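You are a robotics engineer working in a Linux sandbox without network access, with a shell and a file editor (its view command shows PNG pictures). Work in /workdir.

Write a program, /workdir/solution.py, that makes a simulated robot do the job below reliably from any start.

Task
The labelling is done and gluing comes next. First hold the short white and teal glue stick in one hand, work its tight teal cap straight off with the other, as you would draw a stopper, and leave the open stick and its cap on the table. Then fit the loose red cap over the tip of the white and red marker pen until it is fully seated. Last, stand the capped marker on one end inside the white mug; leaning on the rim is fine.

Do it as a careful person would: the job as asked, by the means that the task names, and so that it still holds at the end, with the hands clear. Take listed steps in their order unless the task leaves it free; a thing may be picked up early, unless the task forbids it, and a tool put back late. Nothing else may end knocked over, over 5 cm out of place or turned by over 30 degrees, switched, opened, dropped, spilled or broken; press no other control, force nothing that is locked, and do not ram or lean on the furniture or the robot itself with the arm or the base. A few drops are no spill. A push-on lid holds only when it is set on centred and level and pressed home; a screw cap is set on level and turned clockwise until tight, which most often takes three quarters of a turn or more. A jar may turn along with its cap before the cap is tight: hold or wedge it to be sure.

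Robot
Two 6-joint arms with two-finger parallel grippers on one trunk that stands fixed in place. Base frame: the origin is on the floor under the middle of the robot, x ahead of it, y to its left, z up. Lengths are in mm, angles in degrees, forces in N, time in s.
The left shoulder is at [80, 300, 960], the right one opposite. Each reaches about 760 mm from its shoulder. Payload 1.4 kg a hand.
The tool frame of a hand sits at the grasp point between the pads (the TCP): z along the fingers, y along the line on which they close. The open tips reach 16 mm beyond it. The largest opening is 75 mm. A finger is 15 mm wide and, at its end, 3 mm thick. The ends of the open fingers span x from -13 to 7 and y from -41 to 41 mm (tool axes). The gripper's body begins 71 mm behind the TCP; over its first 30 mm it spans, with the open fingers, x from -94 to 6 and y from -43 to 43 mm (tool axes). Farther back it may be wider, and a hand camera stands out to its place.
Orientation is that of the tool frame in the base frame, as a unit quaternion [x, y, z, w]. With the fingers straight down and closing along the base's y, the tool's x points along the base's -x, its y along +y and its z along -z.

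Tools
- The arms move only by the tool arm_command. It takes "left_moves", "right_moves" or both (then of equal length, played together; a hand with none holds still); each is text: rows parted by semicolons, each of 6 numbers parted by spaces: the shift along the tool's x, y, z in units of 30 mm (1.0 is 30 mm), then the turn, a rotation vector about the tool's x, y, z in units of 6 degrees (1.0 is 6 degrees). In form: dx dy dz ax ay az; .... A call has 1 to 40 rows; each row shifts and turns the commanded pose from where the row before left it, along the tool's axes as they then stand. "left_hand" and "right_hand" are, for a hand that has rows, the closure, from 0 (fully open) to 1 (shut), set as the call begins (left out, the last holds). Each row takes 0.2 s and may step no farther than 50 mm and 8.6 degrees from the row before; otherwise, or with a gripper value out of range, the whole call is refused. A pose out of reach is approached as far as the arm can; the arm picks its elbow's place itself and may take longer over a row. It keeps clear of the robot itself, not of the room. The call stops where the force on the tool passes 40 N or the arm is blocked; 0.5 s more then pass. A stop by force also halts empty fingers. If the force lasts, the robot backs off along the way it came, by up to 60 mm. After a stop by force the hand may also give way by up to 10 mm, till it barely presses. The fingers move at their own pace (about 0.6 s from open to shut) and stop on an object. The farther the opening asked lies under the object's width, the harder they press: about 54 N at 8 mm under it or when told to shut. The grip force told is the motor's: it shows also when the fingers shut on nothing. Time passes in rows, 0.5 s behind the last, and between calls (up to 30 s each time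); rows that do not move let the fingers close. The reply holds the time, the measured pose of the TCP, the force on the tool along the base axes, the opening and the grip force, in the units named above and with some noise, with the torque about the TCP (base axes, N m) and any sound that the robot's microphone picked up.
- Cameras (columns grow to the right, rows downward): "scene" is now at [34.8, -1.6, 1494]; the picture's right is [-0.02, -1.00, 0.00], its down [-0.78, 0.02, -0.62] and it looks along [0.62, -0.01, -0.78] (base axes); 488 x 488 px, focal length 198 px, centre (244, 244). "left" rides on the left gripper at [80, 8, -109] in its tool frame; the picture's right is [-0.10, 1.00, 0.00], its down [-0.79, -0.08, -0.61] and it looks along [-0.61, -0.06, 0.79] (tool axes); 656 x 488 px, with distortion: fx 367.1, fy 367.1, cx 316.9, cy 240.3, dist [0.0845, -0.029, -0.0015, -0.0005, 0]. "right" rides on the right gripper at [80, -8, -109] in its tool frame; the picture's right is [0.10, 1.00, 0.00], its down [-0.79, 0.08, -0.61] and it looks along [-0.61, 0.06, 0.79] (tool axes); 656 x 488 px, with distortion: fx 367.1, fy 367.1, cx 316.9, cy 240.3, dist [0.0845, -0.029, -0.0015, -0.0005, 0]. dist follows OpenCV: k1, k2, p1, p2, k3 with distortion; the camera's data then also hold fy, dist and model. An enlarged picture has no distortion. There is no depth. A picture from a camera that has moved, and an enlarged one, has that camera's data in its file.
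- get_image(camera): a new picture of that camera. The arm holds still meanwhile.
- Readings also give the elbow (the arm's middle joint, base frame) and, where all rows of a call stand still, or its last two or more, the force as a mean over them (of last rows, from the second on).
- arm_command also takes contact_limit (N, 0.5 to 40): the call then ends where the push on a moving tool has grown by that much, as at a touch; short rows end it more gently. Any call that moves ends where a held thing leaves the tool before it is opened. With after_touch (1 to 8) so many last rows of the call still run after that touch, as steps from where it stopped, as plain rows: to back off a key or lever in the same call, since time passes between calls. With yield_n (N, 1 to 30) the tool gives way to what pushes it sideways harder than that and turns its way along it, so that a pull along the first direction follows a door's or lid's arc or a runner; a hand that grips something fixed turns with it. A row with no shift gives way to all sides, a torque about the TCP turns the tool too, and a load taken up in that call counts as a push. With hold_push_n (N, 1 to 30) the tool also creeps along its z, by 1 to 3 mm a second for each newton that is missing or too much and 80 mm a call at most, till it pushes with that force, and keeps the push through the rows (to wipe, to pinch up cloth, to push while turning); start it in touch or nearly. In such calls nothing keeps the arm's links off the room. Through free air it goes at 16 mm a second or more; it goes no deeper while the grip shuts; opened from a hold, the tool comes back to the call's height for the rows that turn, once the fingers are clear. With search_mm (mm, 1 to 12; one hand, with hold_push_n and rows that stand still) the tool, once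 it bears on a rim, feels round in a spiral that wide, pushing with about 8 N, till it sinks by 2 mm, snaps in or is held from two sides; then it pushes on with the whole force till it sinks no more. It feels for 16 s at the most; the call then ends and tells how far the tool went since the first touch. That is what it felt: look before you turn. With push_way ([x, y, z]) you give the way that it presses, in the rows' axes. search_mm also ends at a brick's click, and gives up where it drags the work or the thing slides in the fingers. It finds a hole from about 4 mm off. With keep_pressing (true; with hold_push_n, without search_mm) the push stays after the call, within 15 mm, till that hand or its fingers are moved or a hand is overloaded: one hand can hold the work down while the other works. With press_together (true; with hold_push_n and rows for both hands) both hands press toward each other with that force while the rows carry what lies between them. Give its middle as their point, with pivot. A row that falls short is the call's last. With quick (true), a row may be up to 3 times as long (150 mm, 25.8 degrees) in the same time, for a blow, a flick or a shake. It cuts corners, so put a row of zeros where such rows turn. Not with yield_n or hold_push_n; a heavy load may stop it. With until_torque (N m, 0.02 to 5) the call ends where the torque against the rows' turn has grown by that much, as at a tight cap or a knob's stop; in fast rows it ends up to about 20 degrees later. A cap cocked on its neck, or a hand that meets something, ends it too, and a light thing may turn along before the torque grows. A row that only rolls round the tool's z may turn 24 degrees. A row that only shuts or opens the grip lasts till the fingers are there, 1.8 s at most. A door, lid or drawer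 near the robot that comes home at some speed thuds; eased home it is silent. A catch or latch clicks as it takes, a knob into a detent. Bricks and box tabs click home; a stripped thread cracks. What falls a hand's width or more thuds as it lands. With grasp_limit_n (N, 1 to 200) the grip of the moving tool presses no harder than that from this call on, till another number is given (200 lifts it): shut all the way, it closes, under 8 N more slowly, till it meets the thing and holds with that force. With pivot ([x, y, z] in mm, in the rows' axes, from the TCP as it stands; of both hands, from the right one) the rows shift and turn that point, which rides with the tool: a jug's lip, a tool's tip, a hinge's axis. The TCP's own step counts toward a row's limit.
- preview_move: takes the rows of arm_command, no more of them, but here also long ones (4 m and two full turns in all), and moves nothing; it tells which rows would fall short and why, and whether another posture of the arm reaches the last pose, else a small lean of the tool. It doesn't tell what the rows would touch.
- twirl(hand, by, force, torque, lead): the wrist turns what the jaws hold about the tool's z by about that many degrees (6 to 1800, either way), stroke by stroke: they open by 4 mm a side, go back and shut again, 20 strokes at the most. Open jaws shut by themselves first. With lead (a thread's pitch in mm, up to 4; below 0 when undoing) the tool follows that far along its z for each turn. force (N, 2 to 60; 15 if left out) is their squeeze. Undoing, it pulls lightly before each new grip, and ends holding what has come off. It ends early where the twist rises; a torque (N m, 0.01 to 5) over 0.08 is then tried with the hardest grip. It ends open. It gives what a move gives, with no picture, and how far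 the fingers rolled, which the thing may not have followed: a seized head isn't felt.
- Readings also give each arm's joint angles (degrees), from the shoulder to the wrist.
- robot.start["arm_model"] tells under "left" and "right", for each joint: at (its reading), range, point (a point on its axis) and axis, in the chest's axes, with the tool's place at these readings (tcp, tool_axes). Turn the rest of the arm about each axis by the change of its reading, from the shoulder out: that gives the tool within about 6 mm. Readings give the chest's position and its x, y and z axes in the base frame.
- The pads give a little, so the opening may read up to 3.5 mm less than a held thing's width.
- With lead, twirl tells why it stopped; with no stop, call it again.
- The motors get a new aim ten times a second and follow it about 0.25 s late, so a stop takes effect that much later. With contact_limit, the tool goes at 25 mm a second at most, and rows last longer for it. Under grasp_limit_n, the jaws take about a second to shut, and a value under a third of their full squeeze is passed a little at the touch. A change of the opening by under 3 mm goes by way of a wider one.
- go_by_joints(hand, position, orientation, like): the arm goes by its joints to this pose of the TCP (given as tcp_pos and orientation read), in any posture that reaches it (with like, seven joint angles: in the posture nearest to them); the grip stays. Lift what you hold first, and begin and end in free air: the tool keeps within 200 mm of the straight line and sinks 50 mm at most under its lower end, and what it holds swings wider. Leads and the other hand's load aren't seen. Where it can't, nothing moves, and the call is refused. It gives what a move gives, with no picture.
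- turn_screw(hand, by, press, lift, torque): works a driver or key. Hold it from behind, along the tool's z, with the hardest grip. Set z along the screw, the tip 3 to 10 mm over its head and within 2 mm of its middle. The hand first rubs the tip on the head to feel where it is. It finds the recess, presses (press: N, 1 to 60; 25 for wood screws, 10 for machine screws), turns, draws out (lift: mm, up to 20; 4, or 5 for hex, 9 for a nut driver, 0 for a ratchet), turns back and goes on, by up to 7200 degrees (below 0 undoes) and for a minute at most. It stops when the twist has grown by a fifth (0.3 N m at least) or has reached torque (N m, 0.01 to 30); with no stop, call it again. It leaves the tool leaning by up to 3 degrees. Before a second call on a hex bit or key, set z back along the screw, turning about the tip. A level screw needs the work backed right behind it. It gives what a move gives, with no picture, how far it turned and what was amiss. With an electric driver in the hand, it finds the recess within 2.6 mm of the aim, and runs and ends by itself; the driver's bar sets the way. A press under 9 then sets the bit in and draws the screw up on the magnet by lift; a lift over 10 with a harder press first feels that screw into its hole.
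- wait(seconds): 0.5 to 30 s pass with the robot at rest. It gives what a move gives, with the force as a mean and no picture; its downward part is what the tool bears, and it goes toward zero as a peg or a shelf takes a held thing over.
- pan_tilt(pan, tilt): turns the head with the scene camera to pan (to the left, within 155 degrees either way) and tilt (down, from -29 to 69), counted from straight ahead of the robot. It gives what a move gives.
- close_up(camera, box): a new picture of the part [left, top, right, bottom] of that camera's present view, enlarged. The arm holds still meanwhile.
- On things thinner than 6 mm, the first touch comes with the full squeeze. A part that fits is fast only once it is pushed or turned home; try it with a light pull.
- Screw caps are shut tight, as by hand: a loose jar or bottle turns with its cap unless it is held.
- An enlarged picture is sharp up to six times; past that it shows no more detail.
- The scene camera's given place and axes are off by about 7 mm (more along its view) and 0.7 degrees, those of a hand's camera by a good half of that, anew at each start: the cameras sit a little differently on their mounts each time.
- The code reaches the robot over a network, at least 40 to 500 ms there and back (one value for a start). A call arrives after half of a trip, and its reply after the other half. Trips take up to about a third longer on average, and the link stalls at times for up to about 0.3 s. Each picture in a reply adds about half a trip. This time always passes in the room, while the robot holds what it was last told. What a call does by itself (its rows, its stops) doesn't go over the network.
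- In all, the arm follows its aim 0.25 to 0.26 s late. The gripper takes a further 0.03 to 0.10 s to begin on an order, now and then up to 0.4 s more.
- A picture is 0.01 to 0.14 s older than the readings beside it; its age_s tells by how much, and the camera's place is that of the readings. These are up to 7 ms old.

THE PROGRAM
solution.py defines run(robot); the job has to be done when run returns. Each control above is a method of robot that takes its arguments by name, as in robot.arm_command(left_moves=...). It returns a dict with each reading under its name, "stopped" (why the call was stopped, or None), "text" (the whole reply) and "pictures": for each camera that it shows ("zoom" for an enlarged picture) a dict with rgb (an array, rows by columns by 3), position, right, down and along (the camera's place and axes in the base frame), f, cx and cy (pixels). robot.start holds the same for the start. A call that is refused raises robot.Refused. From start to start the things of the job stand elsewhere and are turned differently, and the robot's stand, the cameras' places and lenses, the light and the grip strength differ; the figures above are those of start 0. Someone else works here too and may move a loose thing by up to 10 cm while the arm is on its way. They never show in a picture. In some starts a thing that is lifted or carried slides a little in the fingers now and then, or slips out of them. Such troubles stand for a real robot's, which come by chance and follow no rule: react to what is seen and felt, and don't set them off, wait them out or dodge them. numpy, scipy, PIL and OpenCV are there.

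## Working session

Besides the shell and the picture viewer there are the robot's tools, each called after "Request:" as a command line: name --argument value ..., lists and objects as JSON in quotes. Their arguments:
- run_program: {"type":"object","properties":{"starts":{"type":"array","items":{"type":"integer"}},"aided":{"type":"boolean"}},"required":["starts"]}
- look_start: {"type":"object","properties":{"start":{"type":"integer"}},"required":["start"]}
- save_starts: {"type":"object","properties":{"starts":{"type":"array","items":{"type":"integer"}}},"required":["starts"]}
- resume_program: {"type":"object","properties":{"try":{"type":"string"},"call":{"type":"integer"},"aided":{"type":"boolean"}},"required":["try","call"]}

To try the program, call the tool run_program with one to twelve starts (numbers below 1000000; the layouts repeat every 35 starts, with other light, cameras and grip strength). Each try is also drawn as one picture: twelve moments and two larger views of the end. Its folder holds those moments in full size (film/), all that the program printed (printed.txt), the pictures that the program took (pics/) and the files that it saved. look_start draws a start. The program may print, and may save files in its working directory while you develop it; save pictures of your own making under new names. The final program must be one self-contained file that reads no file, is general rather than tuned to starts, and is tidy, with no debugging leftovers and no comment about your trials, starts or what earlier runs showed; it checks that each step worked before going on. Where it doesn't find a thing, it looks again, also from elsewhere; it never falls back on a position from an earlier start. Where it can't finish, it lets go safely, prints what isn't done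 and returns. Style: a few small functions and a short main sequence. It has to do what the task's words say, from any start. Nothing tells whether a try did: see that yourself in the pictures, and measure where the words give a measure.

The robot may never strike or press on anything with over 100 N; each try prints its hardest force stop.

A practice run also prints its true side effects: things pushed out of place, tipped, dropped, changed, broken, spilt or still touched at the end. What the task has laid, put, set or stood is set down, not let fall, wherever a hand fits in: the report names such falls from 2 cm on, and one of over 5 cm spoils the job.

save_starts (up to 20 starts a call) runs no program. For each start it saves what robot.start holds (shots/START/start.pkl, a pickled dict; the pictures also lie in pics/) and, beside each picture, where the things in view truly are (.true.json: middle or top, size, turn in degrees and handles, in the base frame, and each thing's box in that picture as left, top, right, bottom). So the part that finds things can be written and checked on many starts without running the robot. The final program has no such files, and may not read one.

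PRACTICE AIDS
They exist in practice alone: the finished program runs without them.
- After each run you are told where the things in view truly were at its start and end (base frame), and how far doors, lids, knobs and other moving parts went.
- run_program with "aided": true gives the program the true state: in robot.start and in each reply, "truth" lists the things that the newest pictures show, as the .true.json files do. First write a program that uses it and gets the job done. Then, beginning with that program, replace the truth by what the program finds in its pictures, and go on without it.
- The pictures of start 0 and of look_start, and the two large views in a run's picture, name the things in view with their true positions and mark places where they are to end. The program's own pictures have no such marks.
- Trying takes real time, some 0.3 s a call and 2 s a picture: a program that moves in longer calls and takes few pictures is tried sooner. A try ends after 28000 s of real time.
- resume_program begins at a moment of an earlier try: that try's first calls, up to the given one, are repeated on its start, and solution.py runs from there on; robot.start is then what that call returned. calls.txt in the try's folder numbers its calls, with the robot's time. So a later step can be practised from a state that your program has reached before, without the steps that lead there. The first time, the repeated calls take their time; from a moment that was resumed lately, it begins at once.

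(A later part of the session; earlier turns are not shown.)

```bash
cd /workdir && cat src/e_job.py
```

```text
# ---------------------------------------------------------------- working with both hands

def meeting_poses(bench, axis, facing, left_pose):
    """Where the hands work face to face, with room to adjust and no red behind them in the scene camera's view.

    The right hand holds its rod along `axis` with the fingers toward `facing`; left_pose(rod) places the left one."""
    left, right = bench.hands
    clear = (60 if right.load.shape is RED_CAP else 40) + 10 * bench.retries
    options = []
    for x, y in product(range(350, 520, 20), range(-210, -60, 20)):
        rod = Rod(right.load.shape, np.array([x, y, WORK_HEIGHT]), axis)
        poses = {right: right.placing(rod, facing), left: left_pose(rod)}
        ease = min(bench.ease(hand, poses[hand].moved(Y * hand.side * back, Z * spin))
                   for hand, back, spin in product(poses, (-15, 55), (-7, 7)))
        behind = bench.overview.project(rod.end + np.mgrid[-35:clear:5, -70:120:5, 0:1].T[0])
        red_behind = sample(bench.overview.masks["red"], behind).mean()
        options.append((min(ease, 8) - 400 * red_behind - abs(x - 470) / 100, poses))
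    return max(options, key=lambda option: option[0])[1]


def strain(lined_up, way, sound, steps):
    """Press the hands together (or pull them apart) ever harder, keeping them in line.

    Tells whether the parts gave way, with the sound or by a long way."""
    start = {hand: hand.pose.p for hand in lined_up}
    for _ in range(steps):
        given = sum(hand.side * way @ (start[hand] - hand.pose.p) for hand in lined_up)
        if given > 45 or any(sound in hand.heard for hand in lined_up):
            return True
        drift = across(sum(hand.pose.p - pose.p for hand, pose in lined_up.items()) / 2, way)
        if not move({hand: hand.aim.moved(-3 * hand.side * way - drift, 1.3 * turn_between(hand.pose.R, pose.R))
                     for hand, pose in lined_up.items()}, 3):
            break
    return False


def open_glue(bench):
    left, right = bench.hands
    fetch(bench, GLUE)

    def body(glue):
        return glue.reversed()._replace(shape=OPEN_GLUE)

    poses = meeting_poses(bench, turn(X * 8) @ Y, RIGHT_FACING, lambda glue: end_grasp(body(glue), LEFT_FACING))
    travel({right: poses[right], left: poses[left].moved(Y * 120 - LEFT_FACING * 75)})
    right.check_load()
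    grasp = end_grasp(body(right.held), LEFT_FACING)
    left.go(grasp.moved(-LEFT_FACING * 75), 20)
    close_in(left, right.held, grasp, -LEFT_FACING, 75)
    left.heard = right.heard = ""
    if not strain({hand: hand.pose for hand in bench.hands}, -right.held.axis, "pop", 33):
        raise Trouble("the glue cap did not come off")
    left.load, right.load = body(left.load), right.load._replace(shape=GLUE_CAP)


def put_away_glue(bench):
    """Set both parts of the glue stick down; one that has slipped out of the fingers is picked up for that."""
    empty_hands(bench)
    for shape in (OPEN_GLUE, GLUE_CAP):
        if shape not in bench.laid:
            shift_elsewhere(bench, bench.find(shape))


def misfit(bench):
    """How the marker's neck lies to the cap's mouth, from two cameras: offset, turn and gap."""
    views = bench.right.look(), bench.zoom(bench.right.held.at(60), 120)
    cap = bench.right.held
    sides, offsets, kinks, gaps = zip(*(joint(view, cap) for view in views))
    offset, kink = (np.linalg.solve([*sides, cap.axis], [*values, 0]) for values in (offsets, kinks))
    return offset, np.degrees(np.cross(cap.axis, kink)), gaps[1]


def enter_neck(bench):
    """Guide the cap over the nib and on to the marker's neck.

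    The cap comes aslant and a little to one side, so that the neck's edge dips into its mouth.
    Sliding it across then centres the two, and it is straightened as it goes on."""
    (left, right), near = bench.hands, False
    for _ in range(25):
        offset, spin, gap = misfit(bench)
        if gap < NIB and norm(offset) > 7:  # The nib has passed beside the mouth.
            right.go(right.aim.moved(right.held.axis * (gap - NIB - 12)), 5)
            continue
        if gap < -5:
            if near:
                return
            raise Trouble("the marker's tip is not in sight")
        offset, spin, near = offset + X * 1.8, spin + Z * SLANT, gap < NIB
        if not near and norm(spin) > 10:
            spin /= 2
            left.go(left.aim.moved(0, -spin, left.held.at(NECK) - left.pose.p))
        axis, mouth = turn(spin) @ right.held.axis, right.held.at(right.load.length + max(gap, 0))
        if not near and max(norm(offset), norm(spin)) > 3:
            right.steer(mouth, offset + axis * (gap - NIB - 6), spin)
        elif gap > 5 or norm(offset) > 1 or norm(spin) > 3:
            right.steer(mouth, offset + axis * (gap - 1), spin)
        else:
            stages = [(0, 0, 0), (gap + 9, 0, 0), (gap + 11, 9, 0), (gap + 17, 5, SLANT), (gap + 22, 3, SLANT)]
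            play({right: [right.aim.moved(axis * push - X * sweep, -Z * straighten, mouth - right.pose.p)
                          for a, b in zip(stages, stages[1:]) for push, sweep, straighten in np.linspace(a, b, 8)]})
    raise Trouble("the cap does not go over the marker's neck")


def cap_marker(bench):
    left, right = bench.hands
    fetch(bench, RED_CAP)
    fetch(bench, MARKER)
    if not right.load:
        fetch(bench, RED_CAP)
    poses = meeting_poses(bench, Y, -Z, lambda cap: left.placing(Rod(MARKER, cap.tip + Y * NECK, -Y), LEFT_FACING))
    travel({right: poses[right].moved(-Y * 55), left: poses[left].moved(Y * 60)})
    for hand in bench.hands:
        hand.check_load()
    cap = right.held
    left.go(left.placing(Rod(MARKER, cap.tip + Y * (NECK + 55), -Y), LEFT_FACING), 10)
    press_cap_on(bench)


def press_cap_on(bench):
    left, right = bench.hands
    left.heard = right.heard = ""
    enter_neck(bench)
    left.read(bench.robot.wait(seconds=0.5))
    lined_up = {hand: hand.pose for hand in bench.hands}
    strain(lined_up, right.held.axis, "snap", 20)
    move({hand: Pose(hand.pose.p, pose.R) for hand, pose in lined_up.items()}, 5)
    if "snap" not in right.heard or misfit(bench)[2] > -15:
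        raise Trouble("the red cap did not snap home")
    left.load = left.load._replace(shape=CAPPED_MARKER)
    right.release()
    right.go(right.aim.moved(-right.pose.R[:, 2] * 70), 12)


# ---------------------------------------------------------------- the mug

def over_mug(hand, rim, margin):
    """The most upright pose that holds the marker, cap down, over the mug and from which it can be lowered in."""
    options = []
    for lean, yaw in product(range(0, 30, 3), (0, -15, 15)):
        facing = turn(Z * yaw) @ hand.outward(rim)
        axis = unit(facing * np.tan(np.radians(lean)) - Z)
        pose = hand.placing(Rod(CAPPED_MARKER, rim + Z * 40 - axis * hand.load.length, axis), facing)
        inside = pose.moved(across(axis, Z) * MUG_DEPTH / 2 - Z * (MUG_DEPTH + 40))
        options.append((min(reach_margin(hand.side, pose), reach_margin(hand.side, inside), margin), pose))
    return max(options, key=lambda option: option[0])[1]


def lower_into_mug(bench, hand, rim):
    """Lead the marker's tip through the middle of the rim and down on to the mug's floor."""
    view = bench.zoom(rim + Z * 50, 140)
    rim, marker = mug_rim(view, rim, 15), spot(view, hand.held, within=60)
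    if rim is None or not marker:
        raise Trouble("the marker does not show over the mug")
    error = marker.tip - hand.held.tip
    for step in count():
        tip = hand.held.tip + error
        depth = rim[2] - tip[2]
        if depth > MUG_DEPTH - 32:
            break
        if step > 25 or hand.pose.p[2] - hand.aim.p[2] > 32:
            raise Trouble("the marker does not go down into the mug")
        miss = across(rim + hand.held.axis * max(depth, 0) * 0.8 - tip, Z)
        hand.go(hand.aim.moved(0.8 * miss - Z * 12 * (depth > 0 or norm(miss) < 6)), 6)
    hand.lower(12)
    seen = mug_rim(bench.zoom(rim, 200), rim, 110)
    if seen is not None and norm(seen - rim) > 30:
        raise Trouble("the mug is not where it was")


def stand_in_mug(bench):
    hand = bench.left
    fetch(bench, CAPPED_MARKER)
    rim = bench.find_mug()
    hand.check_load()
    pose = over_mug(hand, rim, 4 + 2 * bench.retries)
    hand.go(hand.aim.moved(Z * max(pose.p[2] - hand.aim.p[2], 0)))
    hand.go(pose)
    hand.check_load()
    lower_into_mug(bench, hand, rim)
    hand.release()
    hand.go(hand.aim.moved(-hand.pose.R[:, 2] * 100), 10)
    rim = bench.find_mug()
    view = bench.zoom(rim + Z * 50, 140)
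    ends = [view.at_height(patch, TABLE + 135) - rim for patch in view.patches("red")]
    if not any(norm(end[:, :2], axis=1).max() < 85 for end in ends):
        raise Trouble("the marker does not show in the mug")


# ---------------------------------------------------------------- the job

STEPS = (("get the hands ready", Bench.prepare),
         ("open the glue stick", open_glue),
         ("leave the glue stick and its cap on the table", put_away_glue),
         ("cap the marker", cap_marker),
         ("stand the marker in the mug", stand_in_mug))


def recover(bench):
    """After trouble: end any strain, open the hands that hold nothing of their own, and draw them apart."""
    left, right = bench.hands
    reply = bench.robot.wait(seconds=1)
    for hand in bench.hands:
        hand.read(reply)
    move({hand: hand.pose for hand in bench.hands}, 5)
    for hand in bench.hands:
        if not hand.load or abs(hand.gap - 2 * hand.load.radius) > 4:
            hand.release()
    if left.load and right.load and left.load.shape is right.load.shape:
        left.release()
    if norm(left.pose.p - right.pose.p) < 180:
        move({hand: hand.aim.moved(Y * hand.side * 50) for hand in bench.hands}, 4)
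    for hand in bench.hands:
        hand.aim = hand.pose


def works(bench, step):
    try:
        step(bench)
    except (Trouble, bench.robot.Refused) as trouble:
        print("Trouble:", trouble)
        return False
    return True


def attempt(bench, step, tries=6):
    for retries in range(tries):
        bench.retries = retries
        if works(bench, step):
            return True
        works(bench, recover)
    return False


def run(robot):
    bench = Bench(robot)
    for index, (_, step) in enumerate(STEPS):
        if not attempt(bench, step):
            attempt(bench, empty_hands)
            print("Not done:", "; ".join(words for words, _ in STEPS[index:]))
            return
    print("Done.")
```

```bash
cd /workdir && cat src/d_bench.py
```

```text
# ---------------------------------------------------------------- the table

class Bench:
    """The robot at the table, with its latest overview of what is there."""

    def __init__(self, robot):
        self.robot = robot
        self.hands = self.left, self.right = Hand(robot, "left", 1), Hand(robot, "right", -1)
        robot.pan_tilt(pan=0, tilt=55)
        self.scene = View(robot.get_image(camera="scene"))
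        self.homes = {}    # where each thing was first seen
        self.laid = set()  # the things that have been set down
        self.retries = 0   # failed tries of the present step; the next one is planned with wider margins

    def prepare(self):
        """Find where the hands' cameras sit, over the bare table, and half close the fingers."""
        travel({hand: Pose(np.array([330, 420 * hand.side, 930]), tool_axes(-X, 0)) for hand in self.hands})
        for hand in self.hands:
            hand.look()
            hand.grip(OPEN)

    def zoom(self, point, half):
        size = min(half * self.scene.f / self.scene.depth(point), 200)
        middle = np.clip(self.scene.project(point), size, len(self.scene.rgb) - size)
        return View(self.robot.close_up(camera="scene", box=[int(v) for v in np.r_[middle - size, middle + size]]))

    def park(self):
        travel({hand: Pose(np.array([440, 390 * hand.side, 920]), tool_axes(-Y * hand.side, 25, turn(Y * -25) @ -Z))
                for hand in self.hands})

    def survey(self):
        """With the hands aside, map the covered part of the table and what stands up from it."""
        self.park()
        view = self.overview = self.zoom(np.array([570, 0, TABLE]), 340)
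        self.mug = mug_rim(view, (700, 50), 250)
        grid = np.mgrid[200:900:6, -450:450:6, TABLE:TABLE + 1].T[0]
        pixels = view.project(grid)
        covered = [grid[sample((1 - view.masks["not table"]) * view.valid, pixels) < 0.5]]
        solid, standing = [np.zeros(3)], True
        for height in range(5, 100, 10):
            standing &= sample(view.masks["red"] + view.masks["teal"], view.project(grid + Z * height)) > 0.5
            solid.append(grid[standing] + Z * height)
        if self.mug is not None:
            covered += [self.mug - Z * MUG_HEIGHT + CIRCLE * radius for radius in (30, 70)]
            solid += [self.mug - Z * depth + CIRCLE * radius
                      for depth, radius in ((0, 40), (20, 65), (50, 70), (80, 55))]
        self.covered, self.solid = cKDTree(np.vstack(covered)), cKDTree(np.vstack(solid))

    def views(self):
        """Pictures of the table: the overview, then closer ones, then from the hands."""
        self.survey()
        yield self.overview
        for x, y in product((400, 700), (0, 250, -250)):
            yield self.zoom(np.array([x, y, TABLE]), 190)
        for hand in self.hands:
            travel({hand: Pose(np.array([500, 200 * hand.side, 940]), tool_axes(-X, 0))})
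            yield hand.look()
            yield self.zoom(np.array([500, 480 * hand.side, TABLE]), 230)

    def find(self, shape):
        for view in self.views():
            rod = on_table(view, shape)
            if rod:
                rod = on_table(self.zoom(rod.middle, 110), shape) or rod
                self.homes.setdefault(shape, rod.middle)
                along = np.clip((self.solid.data - rod.end) @ rod.axis, 0, rod.length)
                self.solid = cKDTree(self.solid.data[norm(self.solid.data - rod.at(along[:, None]), axis=1) > 35])
                return rod
        raise Trouble(f"the {shape.name} is nowhere to be seen")

    def find_mug(self):
        for view in self.views():
            rim = mug_rim(view, (700, 50), 330) if self.mug is None else self.mug
            if rim is not None:
                return rim
        raise Trouble("the mug is nowhere to be seen")

    def room(self, rod):
        """How much bare table lies round a rod's place."""
        return self.covered.query([[x, y, TABLE] for x, y, _ in (rod.end, rod.middle, rod.tip)])[0].min()

    def ease(self, hand, pose):
        """How well a pose lies within reach and clear of other things; below zero it does not."""
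        gaps = self.solid.query(pose.p + HAND_BALLS[:, :3] @ pose.R.T)[0] - HAND_BALLS[:, 3]
        return min(reach_margin(hand.side, pose), gaps.min() / 3)


# ---------------------------------------------------------------- taking and laying down

def stands(rod):
    return rod.axis[2] < -0.7


def end_grasp(rod, facing=-Z, tilt=30):
    """The hold near a rod's end that leaves its other end free to work on."""
    depth = 0 if stands(rod) else 6.5
    return Pose(rod.at(rod.shape.hold) - unit(across(facing, rod.axis)) * depth,
                tool_axes(rod.axis, tilt, facing))


def working_grasps(hand, rod):
    if stands(rod):
        return [end_grasp(rod._replace(axis=-Z), turn(Z * yaw) @ hand.outward(rod.end), tilt)
                for tilt, yaw in product((48, 54), (0, 20, -20, 40, -40))]
    return [end_grasp(rod).moved(0, Z * skew) for skew in (0, 6, -6, 12, -12)]


def plain_grasps(hand, rod):
    if stands(rod):
        return working_grasps(hand, rod)
    return [Pose(rod.at(rod.length * share) + Z * 7, turn(Z * skew) @ tool_axes(rod.axis * way, tilt))
            for skew, tilt, share, way in product((0, 12, -12, 24, -24), (0, 20, -20, 35, -35),
                                                  (0.45, 0.25, 0.65, 0.15), (1, -1))]


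def easiest(bench, hands, rod, grasps):
    """The first grasp that is easy enough, or else the easiest: its ease, hand and pose."""
    options = [(min(bench.ease(hand, pose), bench.ease(hand, pose.moved(Z * 75)), 4), hand, pose)
               for hand in hands for pose in grasps(hand, rod)]
    return max(options, key=lambda option: option[0])


def close_in(hand, rod, grasp, back, doubt):
    """From 75 mm `back` of a grasp, go in by the hand's camera and take hold of a rod known to `doubt` mm."""
    wanted = rod.in_tool(grasp)
    where = -wanted.end @ wanted.axis
    for distance, within in ((35, doubt), (8, 15), (0, 10)):
        view = hand.look()
        farther = unit(rod.middle - view.eye) * 0.4 * within
        seen = spot(view, rod, rod.moved(-farther), rod.moved(farther), within=within)
        if not seen or norm(seen.middle - rod.middle) > within or seen.axis @ rod.axis < 0.96:
            raise Trouble(f"the {rod.shape.name} is not where it was")
        spin = 0 * Z if stands(rod) else np.degrees(np.cross(grasp.R @ wanted.axis, seen.axis))
        rod, grasp = seen, grasp.moved(0, spin)
        grasp = grasp.moved(rod.at(where) - wanted.in_base(grasp).at(where))
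        hand.settle(grasp.moved(back * distance), 3 if distance else 2)
    miss = grasp.p - hand.pose.p
    if norm(across(miss, back)) > 6 or abs(miss @ back) > 11:
        raise Trouble(f"the {hand.name} hand does not get at the {rod.shape.name}")
    hand.grip(0, force=7)
    hand.grip(0)
    hand.load = Rod(rod.shape, across(wanted.end, Y), unit(across(wanted.axis, Y)))
    hand.check_load()


def take(hand, rod, grasp):
    travel({hand: grasp.moved(Z * 75)})
    close_in(hand, rod, grasp, Z, 55)
    hand.go(hand.aim.moved(Z * 60), 12)
    hand.check_load()


def shift_elsewhere(bench, rod):
    """Pick a thing up with a hand that gets at it, a free one if possible, and lay it where it should be."""
    ease, hand, grasp = easiest(bench, sorted(bench.hands, key=lambda hand: bool(hand.load)), rod, plain_grasps)
    if ease < -2:
        raise Trouble(f"no hand gets at the {rod.shape.name}")
    if hand.load:
        lay_down(bench, hand)
    take(hand, rod, grasp)
    lay_down(bench, hand)


def shows_mouth(bench, hand):
    """Turn the free end of a cap toward the scene camera, and tell whether it is hollow."""
    travel({hand: hand.placing(Rod(hand.load.shape, np.array([300, -170, 900]), unit(np.array([-2, 8, 5]))))})
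    view = bench.zoom(hand.held.middle, 100)
    cap = spot(view, hand.held, within=50)
    if not cap:
        raise Trouble(f"the {hand.load.shape.name} does not show in the {hand.name} hand")
    ring = CIRCLE @ tool_axes(cap.axis, 0).T[::-1]
    shades = sample(view.rgb[..., 0], view.project(cap.tip + np.arange(1, cap.radius - 0.5)[:, None, None] * ring))
    return np.percentile(shades, 15) < 0.7 * np.percentile(shades, 90)


def fetch(bench, shape):
    """Get a thing into its hand by its end. If it lies badly for that, lay it somewhere better first."""
    hand = getattr(bench, shape.hand)
    for holder in bench.hands:
        if holder.load and holder.load.shape is shape:
            if holder is hand and hand.load.axis[0] > 0.45 and hand.load.end @ hand.load.axis > -shape.hold - 9:
                return
            lay_down(bench, holder)
    for _ in range(4):
        rod = bench.find(shape)
        ease, _, grasp = easiest(bench, [hand], rod, working_grasps)
        if ease < min(1 + 1.5 * bench.retries, 4):
            shift_elsewhere(bench, rod)
            continue
        take(hand, rod, grasp)
        if shape is not RED_CAP or stands(rod) or shows_mouth(bench, hand):
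            return
        hand.load = hand.load.reversed()
        lay_down(bench, hand)
    raise Trouble(f"the {hand.name} hand does not get at the {shape.name}")


def free_place(bench, hand):
    """The pose that sets a hand's load on bare table: the glue's parts where it lay, other things within easy reach."""
    load, options = hand.load, []
    owner = getattr(bench, load.shape.hand)
    keep = load.shape.colour == GLUE.colour
    near = bench.homes[GLUE] if keep else (400, 120 * owner.side, TABLE)
    tilt = np.degrees(np.arcsin(load.axis[2]))
    for x, y, yaw in product(range(260, 620, 20), range(-340, 350, 20), (0, 45, 90)):
        point = np.array([x, y, TABLE])
        if load.shape in CAPS and tilt > 42:
            rod = Rod(load.shape, point + Z * load.length, -Z)
            pose, regrasp = hand.placing(rod, hand.outward(point)), end_grasp(rod, owner.outward(point), 48)
        else:
            axis = turn(Z * (180 + (90 - yaw) * owner.side)) @ turn(Y * max(tilt - 38, 0)) @ X
            rod = Rod(load.shape, point + Z * load.radius - (axis + Z * axis[2]) * load.length / 2, axis)
            pose, regrasp = hand.placing(rod), end_grasp(rod)
        ease = min((bench.room(rod) - 35) / 2, bench.ease(hand, pose), bench.ease(owner, regrasp), 7)
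        options.append((ease - (norm(point - near) / 100) ** 2 - yaw / (4 if keep else 20), pose))
    return max(options, key=lambda option: option[0])[1]


def lay_down(bench, hand):
    bench.survey()
    hand.check_load()
    travel({hand: free_place(bench, hand).moved(Z * 28)})
    hand.check_load()
    hand.lower(8)
    bench.laid.add(hand.load.shape)
    hand.release()
    hand.go(hand.aim.moved(Z * 60), 12)


def empty_hands(bench):
    for hand in bench.hands:
        if hand.load:
            lay_down(bench, hand)
```

```bash
cd /workdir && cat src/b_vis.py; cat dev/dbg.py; cat dev/tr.sh
```

```text
# ---------------------------------------------------------------- seeing

def sample(image, points):
    points = points.astype(np.float32)
    return cv2.remap(image, points[..., 0], points[..., 1], cv2.INTER_LINEAR)


class View:
    """A picture without distortion, with its camera's place."""

    def __init__(self, reply):
        picture, = reply["pictures"].values()
        self.f, self.centre = picture["f"], np.array([picture["cx"], picture["cy"]])
        self.eye = np.array(picture["position"], float)
        self.axes = np.column_stack([picture["right"], picture["down"], picture["along"]])
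        rgb = np.ascontiguousarray(picture["rgb"], np.float32)
        valid = np.ones(rgb.shape[:2], np.float32)
        if "dist" in picture:
            lens = np.array([[self.f, 0, picture["cx"]], [0, picture["fy"], picture["cy"]], [0, 0, 1]])
            rgb, valid = (cv2.undistort(image, lens, np.array(picture["dist"], float)) for image in (rgb, valid))
        self.rgb = cv2.GaussianBlur(rgb, (0, 0), 0.7)
        self.valid = cv2.erode(valid, np.ones((11, 11)), borderValue=0)
        red, green, blue = np.log(self.rgb + 6).transpose(2, 0, 1)
        self.redness = redness = red - green - np.clip(np.median(red - green), 0.1, 0.45)
        blueness = blue - green - np.clip(np.median(blue - green), -0.6, -0.2)
        odd = (np.hypot(redness, blueness) > 0.35) | (green < np.median(green) - 0.9)
        self.masks = {"red": np.float32(redness > 0.45), "teal": np.float32((redness < -0.52) & (blueness < 0.3)),
                      "not table": np.float32(odd)}

    def depth(self, points):
        return (points - self.eye) @ self.axes[:, 2]

    def project(self, points):
        local = (points - self.eye) @ self.axes
        return self.centre + self.f * local[..., :2] / local[..., 2:]

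    def ray(self, pixels):
        return (pixels - self.centre) / self.f @ self.axes[:, :2].T + self.axes[:, 2]

    def at_height(self, pixels, height):
        ray = self.ray(pixels)
        return self.eye + ray * (height - self.eye[2]) / ray[..., 2:]

    def normals(self, points, tangents):
        """Directions in the picture that are square to the edges through these points."""
        return unit(self.project(points + 0.1 * tangents) - self.project(points)) @ [[0, 1], [-1, 0]]

    def shows(self, pixels):
        return sample(self.valid, pixels[None])[0] > 0.99

    def patches(self, colour):
        contours, _ = cv2.findContours(np.uint8(self.masks[colour]), cv2.RETR_EXTERNAL, cv2.CHAIN_APPROX_NONE)
        return [contour[:, 0].astype(float) for contour in contours if cv2.contourArea(contour) > 15]

    def edges(self, colour):
        """Edge points of the patches of one colour, to a fraction of a pixel, and their outward normals."""
        patches = self.patches(colour)
        points = np.vstack(patches)
        normals = unit(np.vstack([np.roll(p, -2, 0) - np.roll(p, 2, 0) for p in patches])) @ [[0, 1], [-1, 0]]
        steps = np.arange(-3, 3.1, 0.5)
        change = np.diff(sample(self.rgb, points[:, None] + steps[:, None] * normals[:, None]), axis=1)
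        weight = (4 * (change @ [1, -1.35, 0]) ** 2 + (change ** 2).sum(2)) ** 1.5 + 1e-9
        points += normals * (weight @ (steps[1:] - 0.25) / weight.sum(1))[:, None]
        shown = self.shows(points)
        return points[shown], normals[shown]

    def contrast(self, points, tangents, blur, channel):
        """How fast the brightness changes across the edges through these points."""
        light = cv2.GaussianBlur(np.log(self.rgb[..., channel] + 10), (0, 0), blur)
        slope = sample(np.dstack(np.gradient(light)[::-1]), self.project(points))
        return (slope * self.normals(points, tangents)).sum(-1)


def outline(view, rod, step=0.8):
    """The visible edges of a rod's coloured parts: points, their pixels and their outward normals."""
    sight = view.eye - rod.end
    front = unit(across(sight, rod.axis))
    flank = np.cross(rod.axis, front)
    parts = ((0, 0, 0, False),) + rod.shape.parts + ((0, 0, 0, False),)
    edges = []
    for before, (start, stop, radius, coloured), after in zip(parts, parts[1:], parts[2:]):
        if not coloured:
            continue
        half = np.arccos(min(radius / (sight @ front), 0.9))
        for sign, where, (_, _, next_radius, next_coloured) in ((-1, start, before), (1, stop, after)):
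            out = front * np.cos(half) + sign * flank * np.sin(half)
            edges.append((rod.at(np.arange(start + step / 2, stop, step)[:, None]) + radius * out, out, rod.axis))
            faces_us = sign * (sight @ rod.axis - where) > 0
            ring = max(radius, next_radius) if faces_us else radius
            arc = (half, 2 * np.pi - half) if faces_us and next_radius < radius - 2 else (-half, half)
            angle = np.arange(*arc, step / ring)
            aside = np.abs(np.sin(angle)) * ring
            angle = angle[(aside <= radius) & (aside >= next_radius * next_coloured), None]
            edges.append((rod.at(where) + ring * (front * np.cos(angle) + flank * np.sin(angle)),
                          sign * rod.axis, flank * np.cos(angle) - front * np.sin(angle)))
    points, outward, tangents = np.concatenate([np.broadcast_arrays(*edge) for edge in edges], axis=1)
    pixels, normals = view.project(points), view.normals(points, tangents)
    normals *= np.sign(((view.project(points + 0.1 * outward) - pixels) * normals).sum(1))[:, None]
    return points, pixels, normals


def slide(view, rod):
    """Shift a rod a little across the view to where its outline encloses its colour best."""
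    _, pixels, normals = outline(view, rod, 2)
    scale = view.f / view.depth(rod.middle)
    shifts = np.mgrid[-14:15:2, -14:15:2].reshape(2, -1).T
    pixels = pixels + scale * shifts[:, None]
    mask = view.masks[rod.shape.colour]
    score = sum(sample(mask, pixels - normals * scale * width) - sample(mask, pixels + normals * scale * width)
                for width in (1.5, 4)).mean(1)
    return score.max(), rod.moved(view.axes[:, :2] @ shifts[score.argmax()])


def fit(view, rod, play, swing):
    """Fit a rod to the picture's edges, trusting the guess to `play` mm and `swing` degrees.

    Returns the share of its outline that lies on edges, and the fitted rod."""
    seen, seen_normals = view.edges(rod.shape.colour)
    if len(seen) < 10:
        return 0, rod
    guess = rod
    trust = np.diag(np.r_[np.ones(3) / play, np.ones(3) / np.radians(swing)] ** 2)
    for slack in np.r_[np.geomspace(4 * view.f / view.depth(rod.middle), 0.7, 10), 0.7, 0.7]:
        points, pixels, normals = outline(view, rod)
        near = 2 + slack
        apart, pair = cKDTree(np.c_[pixels, near * normals]).query(np.c_[seen, near * seen_normals])
        miss = ((seen - pixels[pair]) * normals[pair]).sum(1)
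        local = (points[pair] - view.eye) @ view.axes
        slope = np.c_[normals[pair], -(normals[pair] * local[:, :2]).sum(1) / local[:, 2]]
        slope = slope * view.f / local[:, 2:] @ view.axes.T
        slope = np.c_[slope, np.cross(points[pair] - rod.middle, slope)]
        weight = 0.1 * (apart < 3 * near) / (slack * (1 + (miss / slack) ** 2)) ** 2
        back = np.r_[guess.middle - rod.middle, np.cross(rod.axis, guess.axis)]
        change = np.linalg.solve(slope.T * weight @ slope + trust, slope.T * weight @ miss + trust @ back)
        axis = turn(np.degrees(change[3:])) @ rod.axis
        rod = Rod(rod.shape, rod.middle + change[:3] - axis * rod.length / 2, axis)
    shown = view.shows(pixels)
    found = cKDTree(np.c_[seen, 2 * seen_normals]).query(np.c_[pixels, 2 * normals])[0] < 2
    return (found & shown).sum() / max(shown.sum(), 60), rod


def best_fit(view, guesses, play, swing, least):
    likely = sorted((slide(view, rod) for rod in guesses), key=lambda pair: -pair[0])[:5]
    share, rod = max((fit(view, rod, play, swing) for _, rod in likely), key=lambda pair: pair[0], default=(0, None))
    return rod if share >= least else None


def spot(view, *expected, within=30, least=0.3):
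    """The rod as the picture shows it near where it is expected, or None."""
    guesses, shape = [], expected[0].shape
    for rod, patch, (start, stop, _, coloured) in product(expected, view.patches(shape.colour), shape.parts):
        part = rod.at((start + stop) / 2)
        shift = view.eye + view.ray(patch.mean(0)) * view.depth(part) - part
        if coloured and norm(shift) < within:
            guesses.append(rod.moved(shift))
    return best_fit(view, [*expected, *guesses], 15, 5, least) if view.patches(shape.colour) else None


def on_table(view, shape):
    """The thing wherever it lies or stands on the table in this picture, or None.

    A cap's ends look alike, so a lying one is taken to point to the left or toward the robot."""
    model, is_cap = Rod(shape, np.zeros(3), X), shape in CAPS
    lying = [Rod(shape, Z * model.radius, turn(Z * yaw) @ X) for yaw in np.arange(45, 225 if is_cap else 405, 7.5)]
    standing = [Rod(shape, Z * model.length, -Z)] * is_cap
    guesses = []
    for patch in view.patches(shape.colour):
        plain = sample(view.masks[shape.colour], np.linspace(patch, patch.mean(0), 6)[2:]).mean() > 0.8
        if plain and 12 < norm(np.ptp(view.at_height(patch, TABLE), axis=0)) < 130:
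            for rod, (start, stop, _, _) in product(standing + lying, shape.parts[::2]):
                part = rod.at((start + stop) / 2)
                guesses.append(rod.moved(view.at_height(patch.mean(0), TABLE + part[2]) - part))
    return best_fit(view, guesses, 6, 3, 0.7)


def joint(view, cap):
    """How the marker's neck lies to the cap's mouth, from the width and middle of the red along the cap's line.

    Returns the direction that the picture measures in, the offset and kink that way, and the gap."""
    side = unit(np.cross(cap.tip - view.eye, cap.axis))
    along, aside = np.arange(-45, 85, 0.5), np.arange(-45, 45, 0.1)
    red = sample(view.redness, view.project(cap.at(cap.length + along[:, None, None]) + aside[:, None] * side)) > 0.4
    _, labels, boxes, _ = cv2.connectedComponentsWithStats(np.uint8(red))
    red &= ((boxes[:, 0] > 0) & (boxes[:, 0] + boxes[:, 2] < len(aside)) & (boxes[:, 4] > 1000))[labels]
    first, last = aside[red.argmax(1)], aside[::-1][red[:, ::-1].argmax(1)]
    width, middle = (last - first) * red.any(1), (first + last) / 2
    wide = np.flatnonzero(width > 0.89 * np.sort(width)[-10])
    rim = max(np.split(wide, np.flatnonzero(np.diff(wide) > 3) + 1), key=len)
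    if len(rim) < 10:
        raise Trouble("the red cap is not in sight")
    tip = np.flatnonzero((width > 2) & (along > along[rim[-1]] + 2))[:80]
    neck = tip[width[tip] > 0.68 * np.median(width[rim])]
    gap = along[max(neck, default=rim[-1])] - along[rim[-1]] - (NECK - SHOULDER)
    lines = [siegelslopes(middle[rows], along[rows] - along[rim[-1]] - max(gap, 0))
             for rows in (rim[-44:-2], tip[:-4] if len(tip) > 14 else rim[-44:-2])]
    kink, offset = np.subtract(lines[1][:2], lines[0][:2])
    return side, offset, kink, gap


def mug_rim(view, near, within):
    """The middle of the mug's rim, which shows as a bright ring over a round foot, or None."""
    best = np.array([*near[:2], TABLE + MUG_HEIGHT])
    blur = 0.9 * view.f / view.depth(best)
    for step, span in ((3, within), (0.7, 5)):
        steps = np.arange(-span, span + 0.1, step)
        rims = best + np.array(list(product(steps, steps, [0])))[:, None]
        edges = (view.contrast(rims + CIRCLE * radius - Z * depth, np.cross(Z, CIRCLE), blur, 2)
                 for radius, depth in ((MUG_RADIUS - 5, 0), (MUG_RADIUS, 0), (MUG_RADIUS - 3, MUG_HEIGHT - 6)))
        inner, outer, foot = (edge / (np.abs(edge) + 0.01) for edge in edges)
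        score = inner.mean(1) - outer.mean(1) - 0.5 * foot[:, CIRCLE[:, 0] < 0].mean(1)
        best = rims[score.argmax(), 0]
    return best if score.max() > 1.15 else None


def camera_shift(view, pose):
    """How far a hand's camera sits from its given place (tool axes), judged by the open fingers."""
    points, tangents = [], []
    for side in (1, -1):
        corners = FINGER_OUTLINE * [1, side, 1]
        for a, b, number in zip(corners, corners[1:], (12, 4, 6, 8)):
            points += [a + (b - a) * (i + 0.5) / number for i in range(number)]
            tangents += [side * unit(b - a)] * number
    best = np.zeros(3)
    for step, span, blur in ((1.25, 12, 1.8), (0.25, 6, 1)):
        shifts = best + step * np.array(list(product(range(-span, span + 1), repeat=3)))
        edge = view.contrast(pose.p + (points - shifts[:, None]) @ pose.R.T, tangents @ pose.R.T, blur, 0)
        best = shifts[(edge / np.sqrt(np.abs(edge) + 0.005)).mean(1).argmax()]
    return best



# ================= development only
import pickle, time, sys, traceback
np.set_printoptions(precision=2, suppress=True, linewidth=220)
LOGF=open('trace.txt','w'); REPL=[]; VIEWS=[]; TRUTH={}
def log(*a): print(f'[{len(REPL)}]',*a,file=LOGF,flush=True)
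STATES=[]; HANDS={}
def state():
    return {n:dict(aim=[v.tolist() for v in h.aim],mount=h.mount and [v.tolist() for v in h.mount],load=h.load and [h.load.shape.name,h.load.end.tolist(),h.load.axis.tolist()]) for n,h in HANDS.items()}
_hi=Hand.__init__
def _hinit(s,*a): _hi(s,*a); HANDS[s.name]=s
Hand.__init__=_hinit
QUIET=[0]
_st=Hand.steer
def _steer(s,point,shift,*a):
    n=len(REPL); lever=(point-s.pose.p)@s.pose.R; QUIET[0]=1
    try: return _st(s,point,shift,*a)
    finally: QUIET[0]=0; log('   STEER',shift,'calls',len(REPL)-n,'left',point+shift-s.pose.p-s.pose.R@lever,'lead',s.aim.p-s.pose.p,'L',REPL[-1][2]['left_tcp_pos'])
Hand.steer=_steer
class Spy:
    def __init__(s,r): s._r=r; s.Refused=r.Refused; s.start=r.start; TRUTH.update({t['name']:t for t in r.start.get('truth',[])})
    def __getattr__(s,n):
        f=getattr(s._r,n)
        def call(**kw):
            STATES.append(state()); r=f(**kw); REPL.append((n,kw,{k:v for k,v in r.items() if k!='pictures'}))
            TRUTH.update({t['name']:dict(t,call=len(REPL)) for t in r.get('truth',[])})
            extra={k:v for k,v in r.items() if not k.startswith(('left_','right_','chest','head','left joints','right joints')) and k not in('text','pictures','truth','clock') and v is not None}
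            if extra and n in('arm_command','wait'): log('   EXTRA',extra)
            return r
        return call
def true(*names):
    for n in names:
        t=TRUTH.get(n)
        if t: log('      TRUE',n,t['centre'],'yaw',t['yaw'],'tilt',t['tilt'],t['foot_top_z'],'@',t.get('call'))
_play=play
def play(paths,**o):
    try: return _play(paths,**o)
    finally:
        r=REPL[-1][2]; who='<'.join([f.name for f in traceback.extract_stack()[-2:-8:-1] if f.name not in('go','move','run','wrapper','<module>') and f.name[0]!='_'][:3])
        for h,g in ({} if QUIET[0] else paths).items():
            g=g[-1]; log(' mv',h.name[0],who,'at',h.pose.p.round(1).tolist(),'lead',(g.p-h.pose.p).round(1).tolist(),turn_between(h.pose.R,g.R).round(1).tolist(),'F',r.get(h.name+'_wrist_force'),'gap',h.gap,'marg %.0f'%reach_margin(h.side,g))
_best=best_fit; _fit=fit; SH=[]
def fit(*a):
    r=_fit(*a); SH.append(r); return r
def best_fit(view,guesses,play,swing,least):
    SH.clear(); r=_best(view,guesses,play,swing,least)
    if SH:
        s,q=max(SH,key=lambda x:x[0]); log('   fit',q.shape.name,'share %.2f'%s,'OK' if r else 'REJECT','end',q.end,'axis',q.axis.round(3).tolist())
        VIEWS.append((view.call,view.eye,view.axes,tuple(q.shape),q.end,q.axis,s))
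    return r
def _wrap(name,after=()):
    f=globals()[name]
    def wrapper(*a,**k):
        r=f(*a,**k); log('  ',name.upper(),r if not isinstance(r,dict) else [v.p for v in r.values()]); true(*after); return r
    globals()[name]=wrapper
_mf=misfit
def misfit(b):
    r=_mf(b); log('   MISFIT off',r[0],'spin',r[1],'gap %.1f'%r[2]); true('marker pen','marker pen cap'); return r
0; _wrap('mug_rim',('marker pen cap','mug')); _wrap('meeting_poses'); _wrap('strain')
_cl=Hand.check_load
def _check(s): _cl(s); log('   LOAD',s.name,s.load.shape.name,s.load.end,s.load.axis,'gap',s.gap,'held mid',s.held.middle)
Hand.check_load=_check
_print=print
def print(*a,**k):
    if 'file' not in k: log('PRINT',*a); a=(f'[{len(REPL)}]',)+a
    _print(*a,**k)
_vi=View.__init__
def _init(s,reply): _vi(s,reply); s.call=len(REPL)
View.__init__=_init
_run=run
def run(robot):
    t=time.time()
    try: _run(Spy(robot))
    except Exception: log(traceback.format_exc()); print('CRASH',traceback.format_exc()[-300:])
    finally:
        pickle.dump((REPL,VIEWS),open('log.pkl','wb')); pickle.dump(STATES,open('states.pkl','wb')); log('real %.0f s'%(time.time()-t))
#!/bin/sh
# tr.sh RUN FROM TO [regex]
awk -F'[][]' -v a=$2 -v b=$3 '$2>=a && $2<=b' /workdir/runs/$1/trace.txt | grep -E "${4:-.}" | sed 's/<attempt//; s/, /,/g; s/  */ /g' | cut -c1-165
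```

```bash
cd /workdir && ls runs | tail -15; cat runs/033_start122/printed.txt; dev/tr.sh 033_start122 130 240 | head -120
```

```text
030_start121
031_start10
032_start10
033_start112
033_start115
033_start119
033_start122
033_start123
033_start124
033_start125
033_start126
033_start127
033_start128
033_start129
033_start130
[142] Trouble: the marker is not where it was
[224] Trouble: a move ended early: stopped in row 3 (right hand): the arm was blocked; the commanded pose is now the measured one
[516] Trouble: the cap does not go over the marker's neck
[623] Trouble: a move ended early: stopped in row 3 (right hand): the arm was blocked (forearm on something outside); the commanded pose is now the measured one
[693] Trouble: a move ended early: stopped in row 8 (right hand): the arm was blocked (forearm on something outside); the commanded pose is now the measured one
[697] Trouble: a move ended early: stopped in row 3 (right hand): the arm was blocked; the commanded pose is now the measured one
[742] Not done: cap the marker; stand the marker in the mug
[130] mv l travel<park<survey at [439.5,390.9,922.1] lead [0.5,-0.9,-2.1] [-0.7,0.1,-0.0] F [0.0,-0.4,0.2] gap 44.6 marg 33
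[130] mv r travel<park<survey at [500.7,98.3,893.2] lead [2.1,1.8,12.8] [1.0,-0.9,-0.2] F [0.6,0.6,-2.4] gap 16.2 marg 14
[131] mv r travel<park<survey at [451.2,-150.4,916.9] lead [1.5,-1.6,-3.9] [-0.2,0.2,-0.1] F [-5.1,-1.8,-1.0] gap 16.2 marg 3
[132] mv l travel<park<survey at [439.6,390.9,922.1] lead [0.4,-0.9,-2.1] [-0.7,0.1,-0.0] F [-1.7,-1.1,-0.1] gap 44.6 marg 33
[132] mv r travel<park<survey at [439.6,-389.6,917.3] lead [0.4,-0.4,2.7] [0.2,-0.6,-0.6] F [2.3,-1.2,-0.4] gap 16.2 marg 33
[133] MUG_RIM [736.3 184.6 845. ]
[133] fit marker share 0.97 OK end [441.72 170.24 757.68] axis [0.006,-1.0,0.003]
[134] fit marker share 0.98 OK end [441.41 170.08 757.64] axis [0.017,-1.0,-0.018]
[135] mv l travel<take<fetch at [439.8,146.0,897.6] lead [2.0,-1.0,-2.6] [-0.1,0.3,-0.0] F [-3.4,-0.1,0.9] gap 44.6 marg 21
[136] mv l travel<take<fetch at [443.7,146.3,843.7] lead [-1.9,-1.3,-5.0] [0.1,0.7,0.1] F [0.7,0.4,1.7] gap 44.6 marg 21
[138] fit marker share 0.95 OK end [428.83 170.28 754.42] axis [-0.033,-0.999,0.006]
[139] mv l nudge<settle<close_in at [429.2,145.1,795.1] lead [-3.0,-1.1,-4.0] [-0.3,0.5,-0.5] F [-0.8,0.6,1.4] gap 44.6 marg 24
[140] mv l nudge<settle<close_in at [427.9,145.5,794.9] lead [-2.9,-1.3,-2.9] [-0.7,0.7,-0.2] F [-0.9,0.1,2.0] gap 44.6 marg 25
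[142] fit marker share 0.00 REJECT end [441.13 154.8 753.23] axis [-0.033,-0.999,0.006]
[142] PRINT Trouble: the marker is not where it was
[144] mv l recover<works at [427.7,145.6,794.9] lead [0.1,-0.1,0.0] [-0.2,-0.0,-0.1] F [-1.1,-0.2,0.1] gap 44.6 marg 25
[144] mv r recover<works at [438.6,-389.2,917.1] lead [0.8,-0.5,0.4] [-0.1,-0.2,-0.1] F [1.6,-1.3,-0.4] gap 16.2 marg 32
[147] mv l travel<park<survey at [426.7,146.1,889.5] lead [1.1,-0.5,5.5] [0.1,-0.8,-0.0] F [4.5,-0.3,-1.4] gap 44.6 marg 25
[147] mv r travel<park<survey at [438.7,-388.9,917.2] lead [-0.1,-0.3,-0.1] [0.2,0.0,0.0] F [0.4,-0.1,-0.5] gap 16.2 marg 32
[148] mv l travel<park<survey at [438.8,390.9,920.7] lead [1.2,-0.9,-0.7] [-0.6,0.1,-0.2] F [-3.1,-2.9,-0.7] gap 44.6 marg 33
[148] mv r travel<park<survey at [441.1,-390.4,917.7] lead [-1.1,0.4,2.3] [0.3,-0.3,0.0] F [-0.7,0.6,-1.6] gap 16.2 marg 33
[149] MUG_RIM [736.3 184.6 845. ]
[149] fit marker share 0.97 OK end [467.61 228.14 758.23] axis [-0.009,-1.0,-0.001]
[150] fit marker share 0.97 OK end [466.79 227.85 758.38] axis [-0.003,-1.0,-0.008]
[151] mv l travel<take<fetch at [466.4,202.4,898.9] lead [0.3,0.4,-3.9] [0.2,0.6,-0.1] F [0.6,-0.6,-0.6] gap 44.6 marg 23
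[152] mv l travel<take<fetch at [468.7,202.9,845.1] lead [-2.0,-0.1,-5.4] [0.2,0.7,-0.1] F [0.6,0.0,1.4] gap 44.6 marg 32
[154] fit marker share 0.94 OK end [454.87 226.3 755.32] axis [-0.044,-0.999,0.013]
[155] mv l nudge<settle<close_in at [452.2,202.1,794.6] lead [-0.3,-0.8,-2.9] [-0.6,0.0,-0.1] F [-1.8,-0.5,1.5] gap 44.6 marg 35
[156] mv l nudge<settle<close_in at [454.0,201.0,796.2] lead [-0.6,-0.4,-1.9] [-0.6,-0.0,-0.2] F [0.4,-0.5,0.6] gap 44.6 marg 35
[158] fit marker share 0.93 OK end [457.33 226.93 754.77] axis [-0.046,-0.999,0.024]
[159] mv l nudge<settle<close_in at [454.2,201.2,770.8] lead [1.4,0.6,-2.7] [-0.6,-0.1,0.1] F [-2.7,-0.9,1.4] gap 44.6 marg 36
[160] mv l nudge<settle<close_in at [458.3,202.0,769.6] lead [-0.7,0.7,-2.5] [-0.7,0.7,0.2] F [-2.9,-0.4,2.1] gap 44.6 marg 36
[161] mv l nudge<settle<close_in at [455.6,202.0,769.5] lead [-0.1,0.8,-2.1] [-0.3,0.6,0.2] F [-2.6,-1.0,2.0] gap 44.6 marg 36
[163] fit marker share 0.93 OK end [458.25 226.86 755.75] axis [-0.043,-0.999,0.011]
[164] mv l nudge<settle<close_in at [457.0,202.2,765.9] lead [0.1,0.6,-5.5] [0.4,0.2,0.1] F [-2.8,-0.8,2.8] gap 44.6 marg 35
[165] mv l nudge<settle<close_in at [456.8,201.4,765.8] lead [0.4,1.1,-8.7] [1.2,-0.3,-0.0] F [1.3,0.6,3.4] gap 44.9 marg 35
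[169] fit marker share 0.72 OK end [453.83 224.93 756.26] axis [-0.039,-0.999,-0.005]
[169] LOAD left marker [-24.66 0.13 -4.6 ] [0.85 0. 0.53] gap 15.8 held mid [451.22 157.98 755.96]
[170] mv l take<fetch<cap_marker at [454.3,203.0,810.9] lead [2.9,-0.5,6.2] [0.6,-0.6,-0.1] F [0.7,0.7,-1.0] gap 15.8 marg 35
[172] fit marker share 0.75 OK end [454.98 226.43 803.29] axis [-0.039,-0.999,-0.03]
[172] LOAD left marker [-24.08 0.16 -5.37] [ 0.84 -0. 0.54] gap 15.8 held mid [452.39 159.51 801.27]
[172] MEETING_POSES [array([ 430. ,-119. , 860.08]),array([423.15, 5.8 ,864.89])]
[173] mv r travel<cap_marker<works at [441.2,-390.4,918.6] lead [-1.2,0.4,1.4] [0.4,-0.2,0.1] F [1.6,-1.6,-0.8] gap 16.2 marg 33
[173] mv l travel<cap_marker<works at [455.9,202.8,888.7] lead [1.3,-0.3,6.3] [0.6,-0.7,-0.3] F [-0.3,0.0,-2.2] gap 15.8 marg 22
[174] mv r travel<cap_marker<works at [431.0,-176.0,897.9] lead [-1.0,2.0,-2.9] [0.8,0.6,0.1] F [-4.3,-0.3,1.3] gap 16.2 marg 33
[174] mv l travel<cap_marker<works at [424.6,67.2,898.4] lead [-1.5,-1.4,-3.4] [0.0,-0.0,0.3] F [0.6,0.7,2.3] gap 15.8 marg 15
[175] mv r travel<cap_marker<works at [433.1,-175.9,863.3] lead [-3.1,1.9,-3.2] [0.9,0.9,0.0] F [-0.3,-1.0,2.6] gap 16.2 marg 34
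[175] mv l travel<cap_marker<works at [423.6,67.3,867.9] lead [-0.5,-1.5,-3.0] [-0.1,0.3,-0.0] F [0.4,0.0,2.6] gap 15.8 marg 15
[177] fit marker share 0.77 OK end [430.36 90.51 863.03] axis [0.001,-1.0,-0.004]
[177] LOAD left marker [-24.07 0.13 -5.38] [ 0.84 -0. 0.54] gap 15.8 held mid [430.44 23.51 862.77]
[177] LOAD right red cap [-7.36 0. -8.17] [0.66 0. 0.75] gap 16.2 held mid [ 433.11 -165.9 863.07]
[178] mv l cap_marker<works at [425.6,5.0,871.0] lead [0.7,-1.1,-3.3] [0.1,0.7,0.2] F [-1.2,1.7,1.3] gap 15.8 marg 10
[181] MISFIT off [-11.86 0.39 28.93] spin [ 0.7 -0.03 -2.18] gap 66.4
[190] STEER [-13.7 43.64 28.87] calls 9 left [-0.26 -0.53 0.17] lead [-1.74 2.69 5.49] L [425.8,4.6,871.1]
[193] MISFIT off [ 0.76 -0. -8.82] spin [11.66 0.99 2.37] gap 25.4
[194] mv l enter_neck<press_cap_on<cap_marker at [431.5,5.1,857.8] lead [2.5,-1.0,0.3] [-0.5,-0.2,-0.0] F [-2.1,1.0,2.4] gap 15.8 marg 10
[199] STEER [ 2.16 2.35 -8.59] calls 5 left [-0.29 0.09 0.49] lead [ 0.52 -0.2 -0.5 ] L [431.7,5.1,857.9]
[202] MISFIT off [ 1.68 2.39 -21.59] spin [15.96 2.46 2.4 ] gap 21.9
[203] mv l enter_neck<press_cap_on<cap_marker at [439.6,2.4,845.1] lead [2.2,-0.1,0.1] [-0.7,-0.1,-0.1] F [-1.4,0.4,3.0] gap 15.8 marg 7
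[207] STEER [ 3.74 1.36 -21.85] calls 4 left [0.02 0.37 0.02] lead [ 0.25 -0.11 -2.25] L [439.8,2.5,845.2]
[210] MISFIT off [ 2.01 3.67 -12.34] spin [19.81 5.12 0.28] gap 16.4
[211] mv r enter_neck<press_cap_on<cap_marker at [446.5,-136.5,845.4] lead [-0.5,-0.5,-3.7] [0.2,0.3,-0.1] F [-5.3,2.2,2.2] gap 16.2 marg 17
[214] MISFIT off [ 1.6 5.38 -18.84] spin [13.24 3.27 0.67] gap 28.4
[215] mv l enter_neck<press_cap_on<cap_marker at [448.0,-1.5,836.5] lead [0.5,0.5,-1.5] [-0.2,0.0,-0.1] F [-0.7,-0.9,1.2] gap 15.8 marg 2
[219] STEER [ 1.8 10.16 -16.89] calls 4 left [ 0.47 -0.22 -0.19] lead [-2.77 2.06 -5.23] L [448.1,-1.4,836.4]
[222] MISFIT off [-0.1 2.91 -7.5 ] spin [9.6 3.18 0.15] gap 18.9
[223] mv l enter_neck<press_cap_on<cap_marker at [454.9,-5.0,830.1] lead [-0.1,0.3,-1.9] [-1.1,0.4,0.2] F [-0.4,-0.3,3.2] gap 15.8 marg -4
[224] EXTRA {'stopped': 'stopped in row 3 (right hand): the arm was blocked; the commanded pose is now the measured one','right hand out of reach,approached as far a
[224] STEER [ 3.1 -0.52 -9.26] calls 1 left [-1.05 0.7 -6.64] lead [0. 0. 0.] L [454.7,-5.3,830.0]
[224] PRINT Trouble: a move ended early: stopped in row 3 (right hand): the arm was blocked; the commanded pose is now the measured one
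[225] EXTRA {'stops so far': 1}
[226] EXTRA {'stops so far': 1}
[226] mv l recover<works at [453.1,-5.4,826.4] lead [1.6,0.1,3.5] [-1.3,-0.2,0.2] F [1.5,-0.9,-4.3] gap 15.8 marg -2
[226] mv r recover<works at [456.3,-123.4,818.5] lead [0.0,0.0,0.0] [-0.0,0.0,0.0] F [6.5,-0.8,-0.5] gap 16.2 marg -2
[227] EXTRA {'right hand out of reach,approached as far as the arm can': 'row 7 (row 7: joint 4 at its end (1 is at the shoulder); short by 5.0 mm and 1.0 degrees)',
[227] mv l recover<works at [454.5,20.8,824.2] lead [0.2,23.9,5.7] [-1.6,-1.1,-0.1] F [2.1,-2.1,-2.6] gap 15.8 marg -4
[227] mv r recover<works at [460.9,-138.8,819.3] lead [-4.6,-34.6,-0.8] [-0.8,2.8,0.8] F [7.8,1.5,-2.1] gap 16.2 marg -15
[227] MEETING_POSES [array([ 410. ,-119. , 860.08]),array([403.14, 5.82,864.9 ])]
[228] EXTRA {'stops so far': 1}
[228] mv r travel<cap_marker<works at [404.6,-164.6,888.6] lead [0.6,3.4,6.4] [1.2,-2.5,-0.4] F [2.9,0.1,-2.3] gap 16.2 marg -3
[228] mv l travel<cap_marker<works at [453.7,21.5,900.1] lead [0.8,-0.7,-5.1] [0.4,1.4,0.0] F [2.0,-0.6,-2.9] gap 15.8 marg 3
[229] EXTRA {'stops so far': 1}
[229] mv r travel<cap_marker<works at [407.5,-178.8,894.9] lead [2.5,4.8,0.1] [0.7,-3.7,-0.5] F [2.7,-0.8,-0.9] gap 16.2 marg 35
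[229] mv l travel<cap_marker<works at [403.7,67.3,901.2] lead [-0.6,-1.5,-6.2] [0.9,1.5,0.3] F [-0.3,1.4,-0.4] gap 15.8 marg 14
[230] EXTRA {'stops so far': 1}
[230] mv r travel<cap_marker<works at [406.7,-178.8,867.3] lead [3.3,4.8,-7.2] [1.0,-3.0,-0.6] F [0.1,-0.2,1.9] gap 16.2 marg 35
[230] mv l travel<cap_marker<works at [402.7,67.7,872.6] lead [0.4,-1.9,-7.7] [0.7,1.1,0.4] F [0.2,0.7,2.5] gap 15.8 marg 13
[231] EXTRA {'stops so far': 1}
[232] fit marker share 0.78 OK end [409.97 90.7 867.38] axis [-0.009,-1.0,0.016]
[232] LOAD left marker [-24.26 0.13 -5.14] [ 0.84 -0. 0.54] gap 15.8 held mid [409.35 23.71 868.45]
[232] LOAD right red cap [-7.36 0. -8.17] [0.66 0. 0.75] gap 16.2 held mid [ 406.59 -168.8 867.06]
[233] EXTRA {'stops so far': 1}
[233] mv l cap_marker<works at [397.1,3.6,880.1] lead [2.2,-2.7,-8.4] [0.6,1.8,0.4] F [-1.9,2.2,-2.0] gap 15.8 marg 9
[234] EXTRA {'stops so far': 1}
[236] MISFIT off [-18.56 0.33 31.49] spin [-8.69 -0.15 -4.25] gap 65.4
[237] EXTRA {'stops so far': 1}
[238] EXTRA {'stops so far': 1}
[239] EXTRA {'stops so far': 1}
[240] EXTRA {'stops so far': 1}
```

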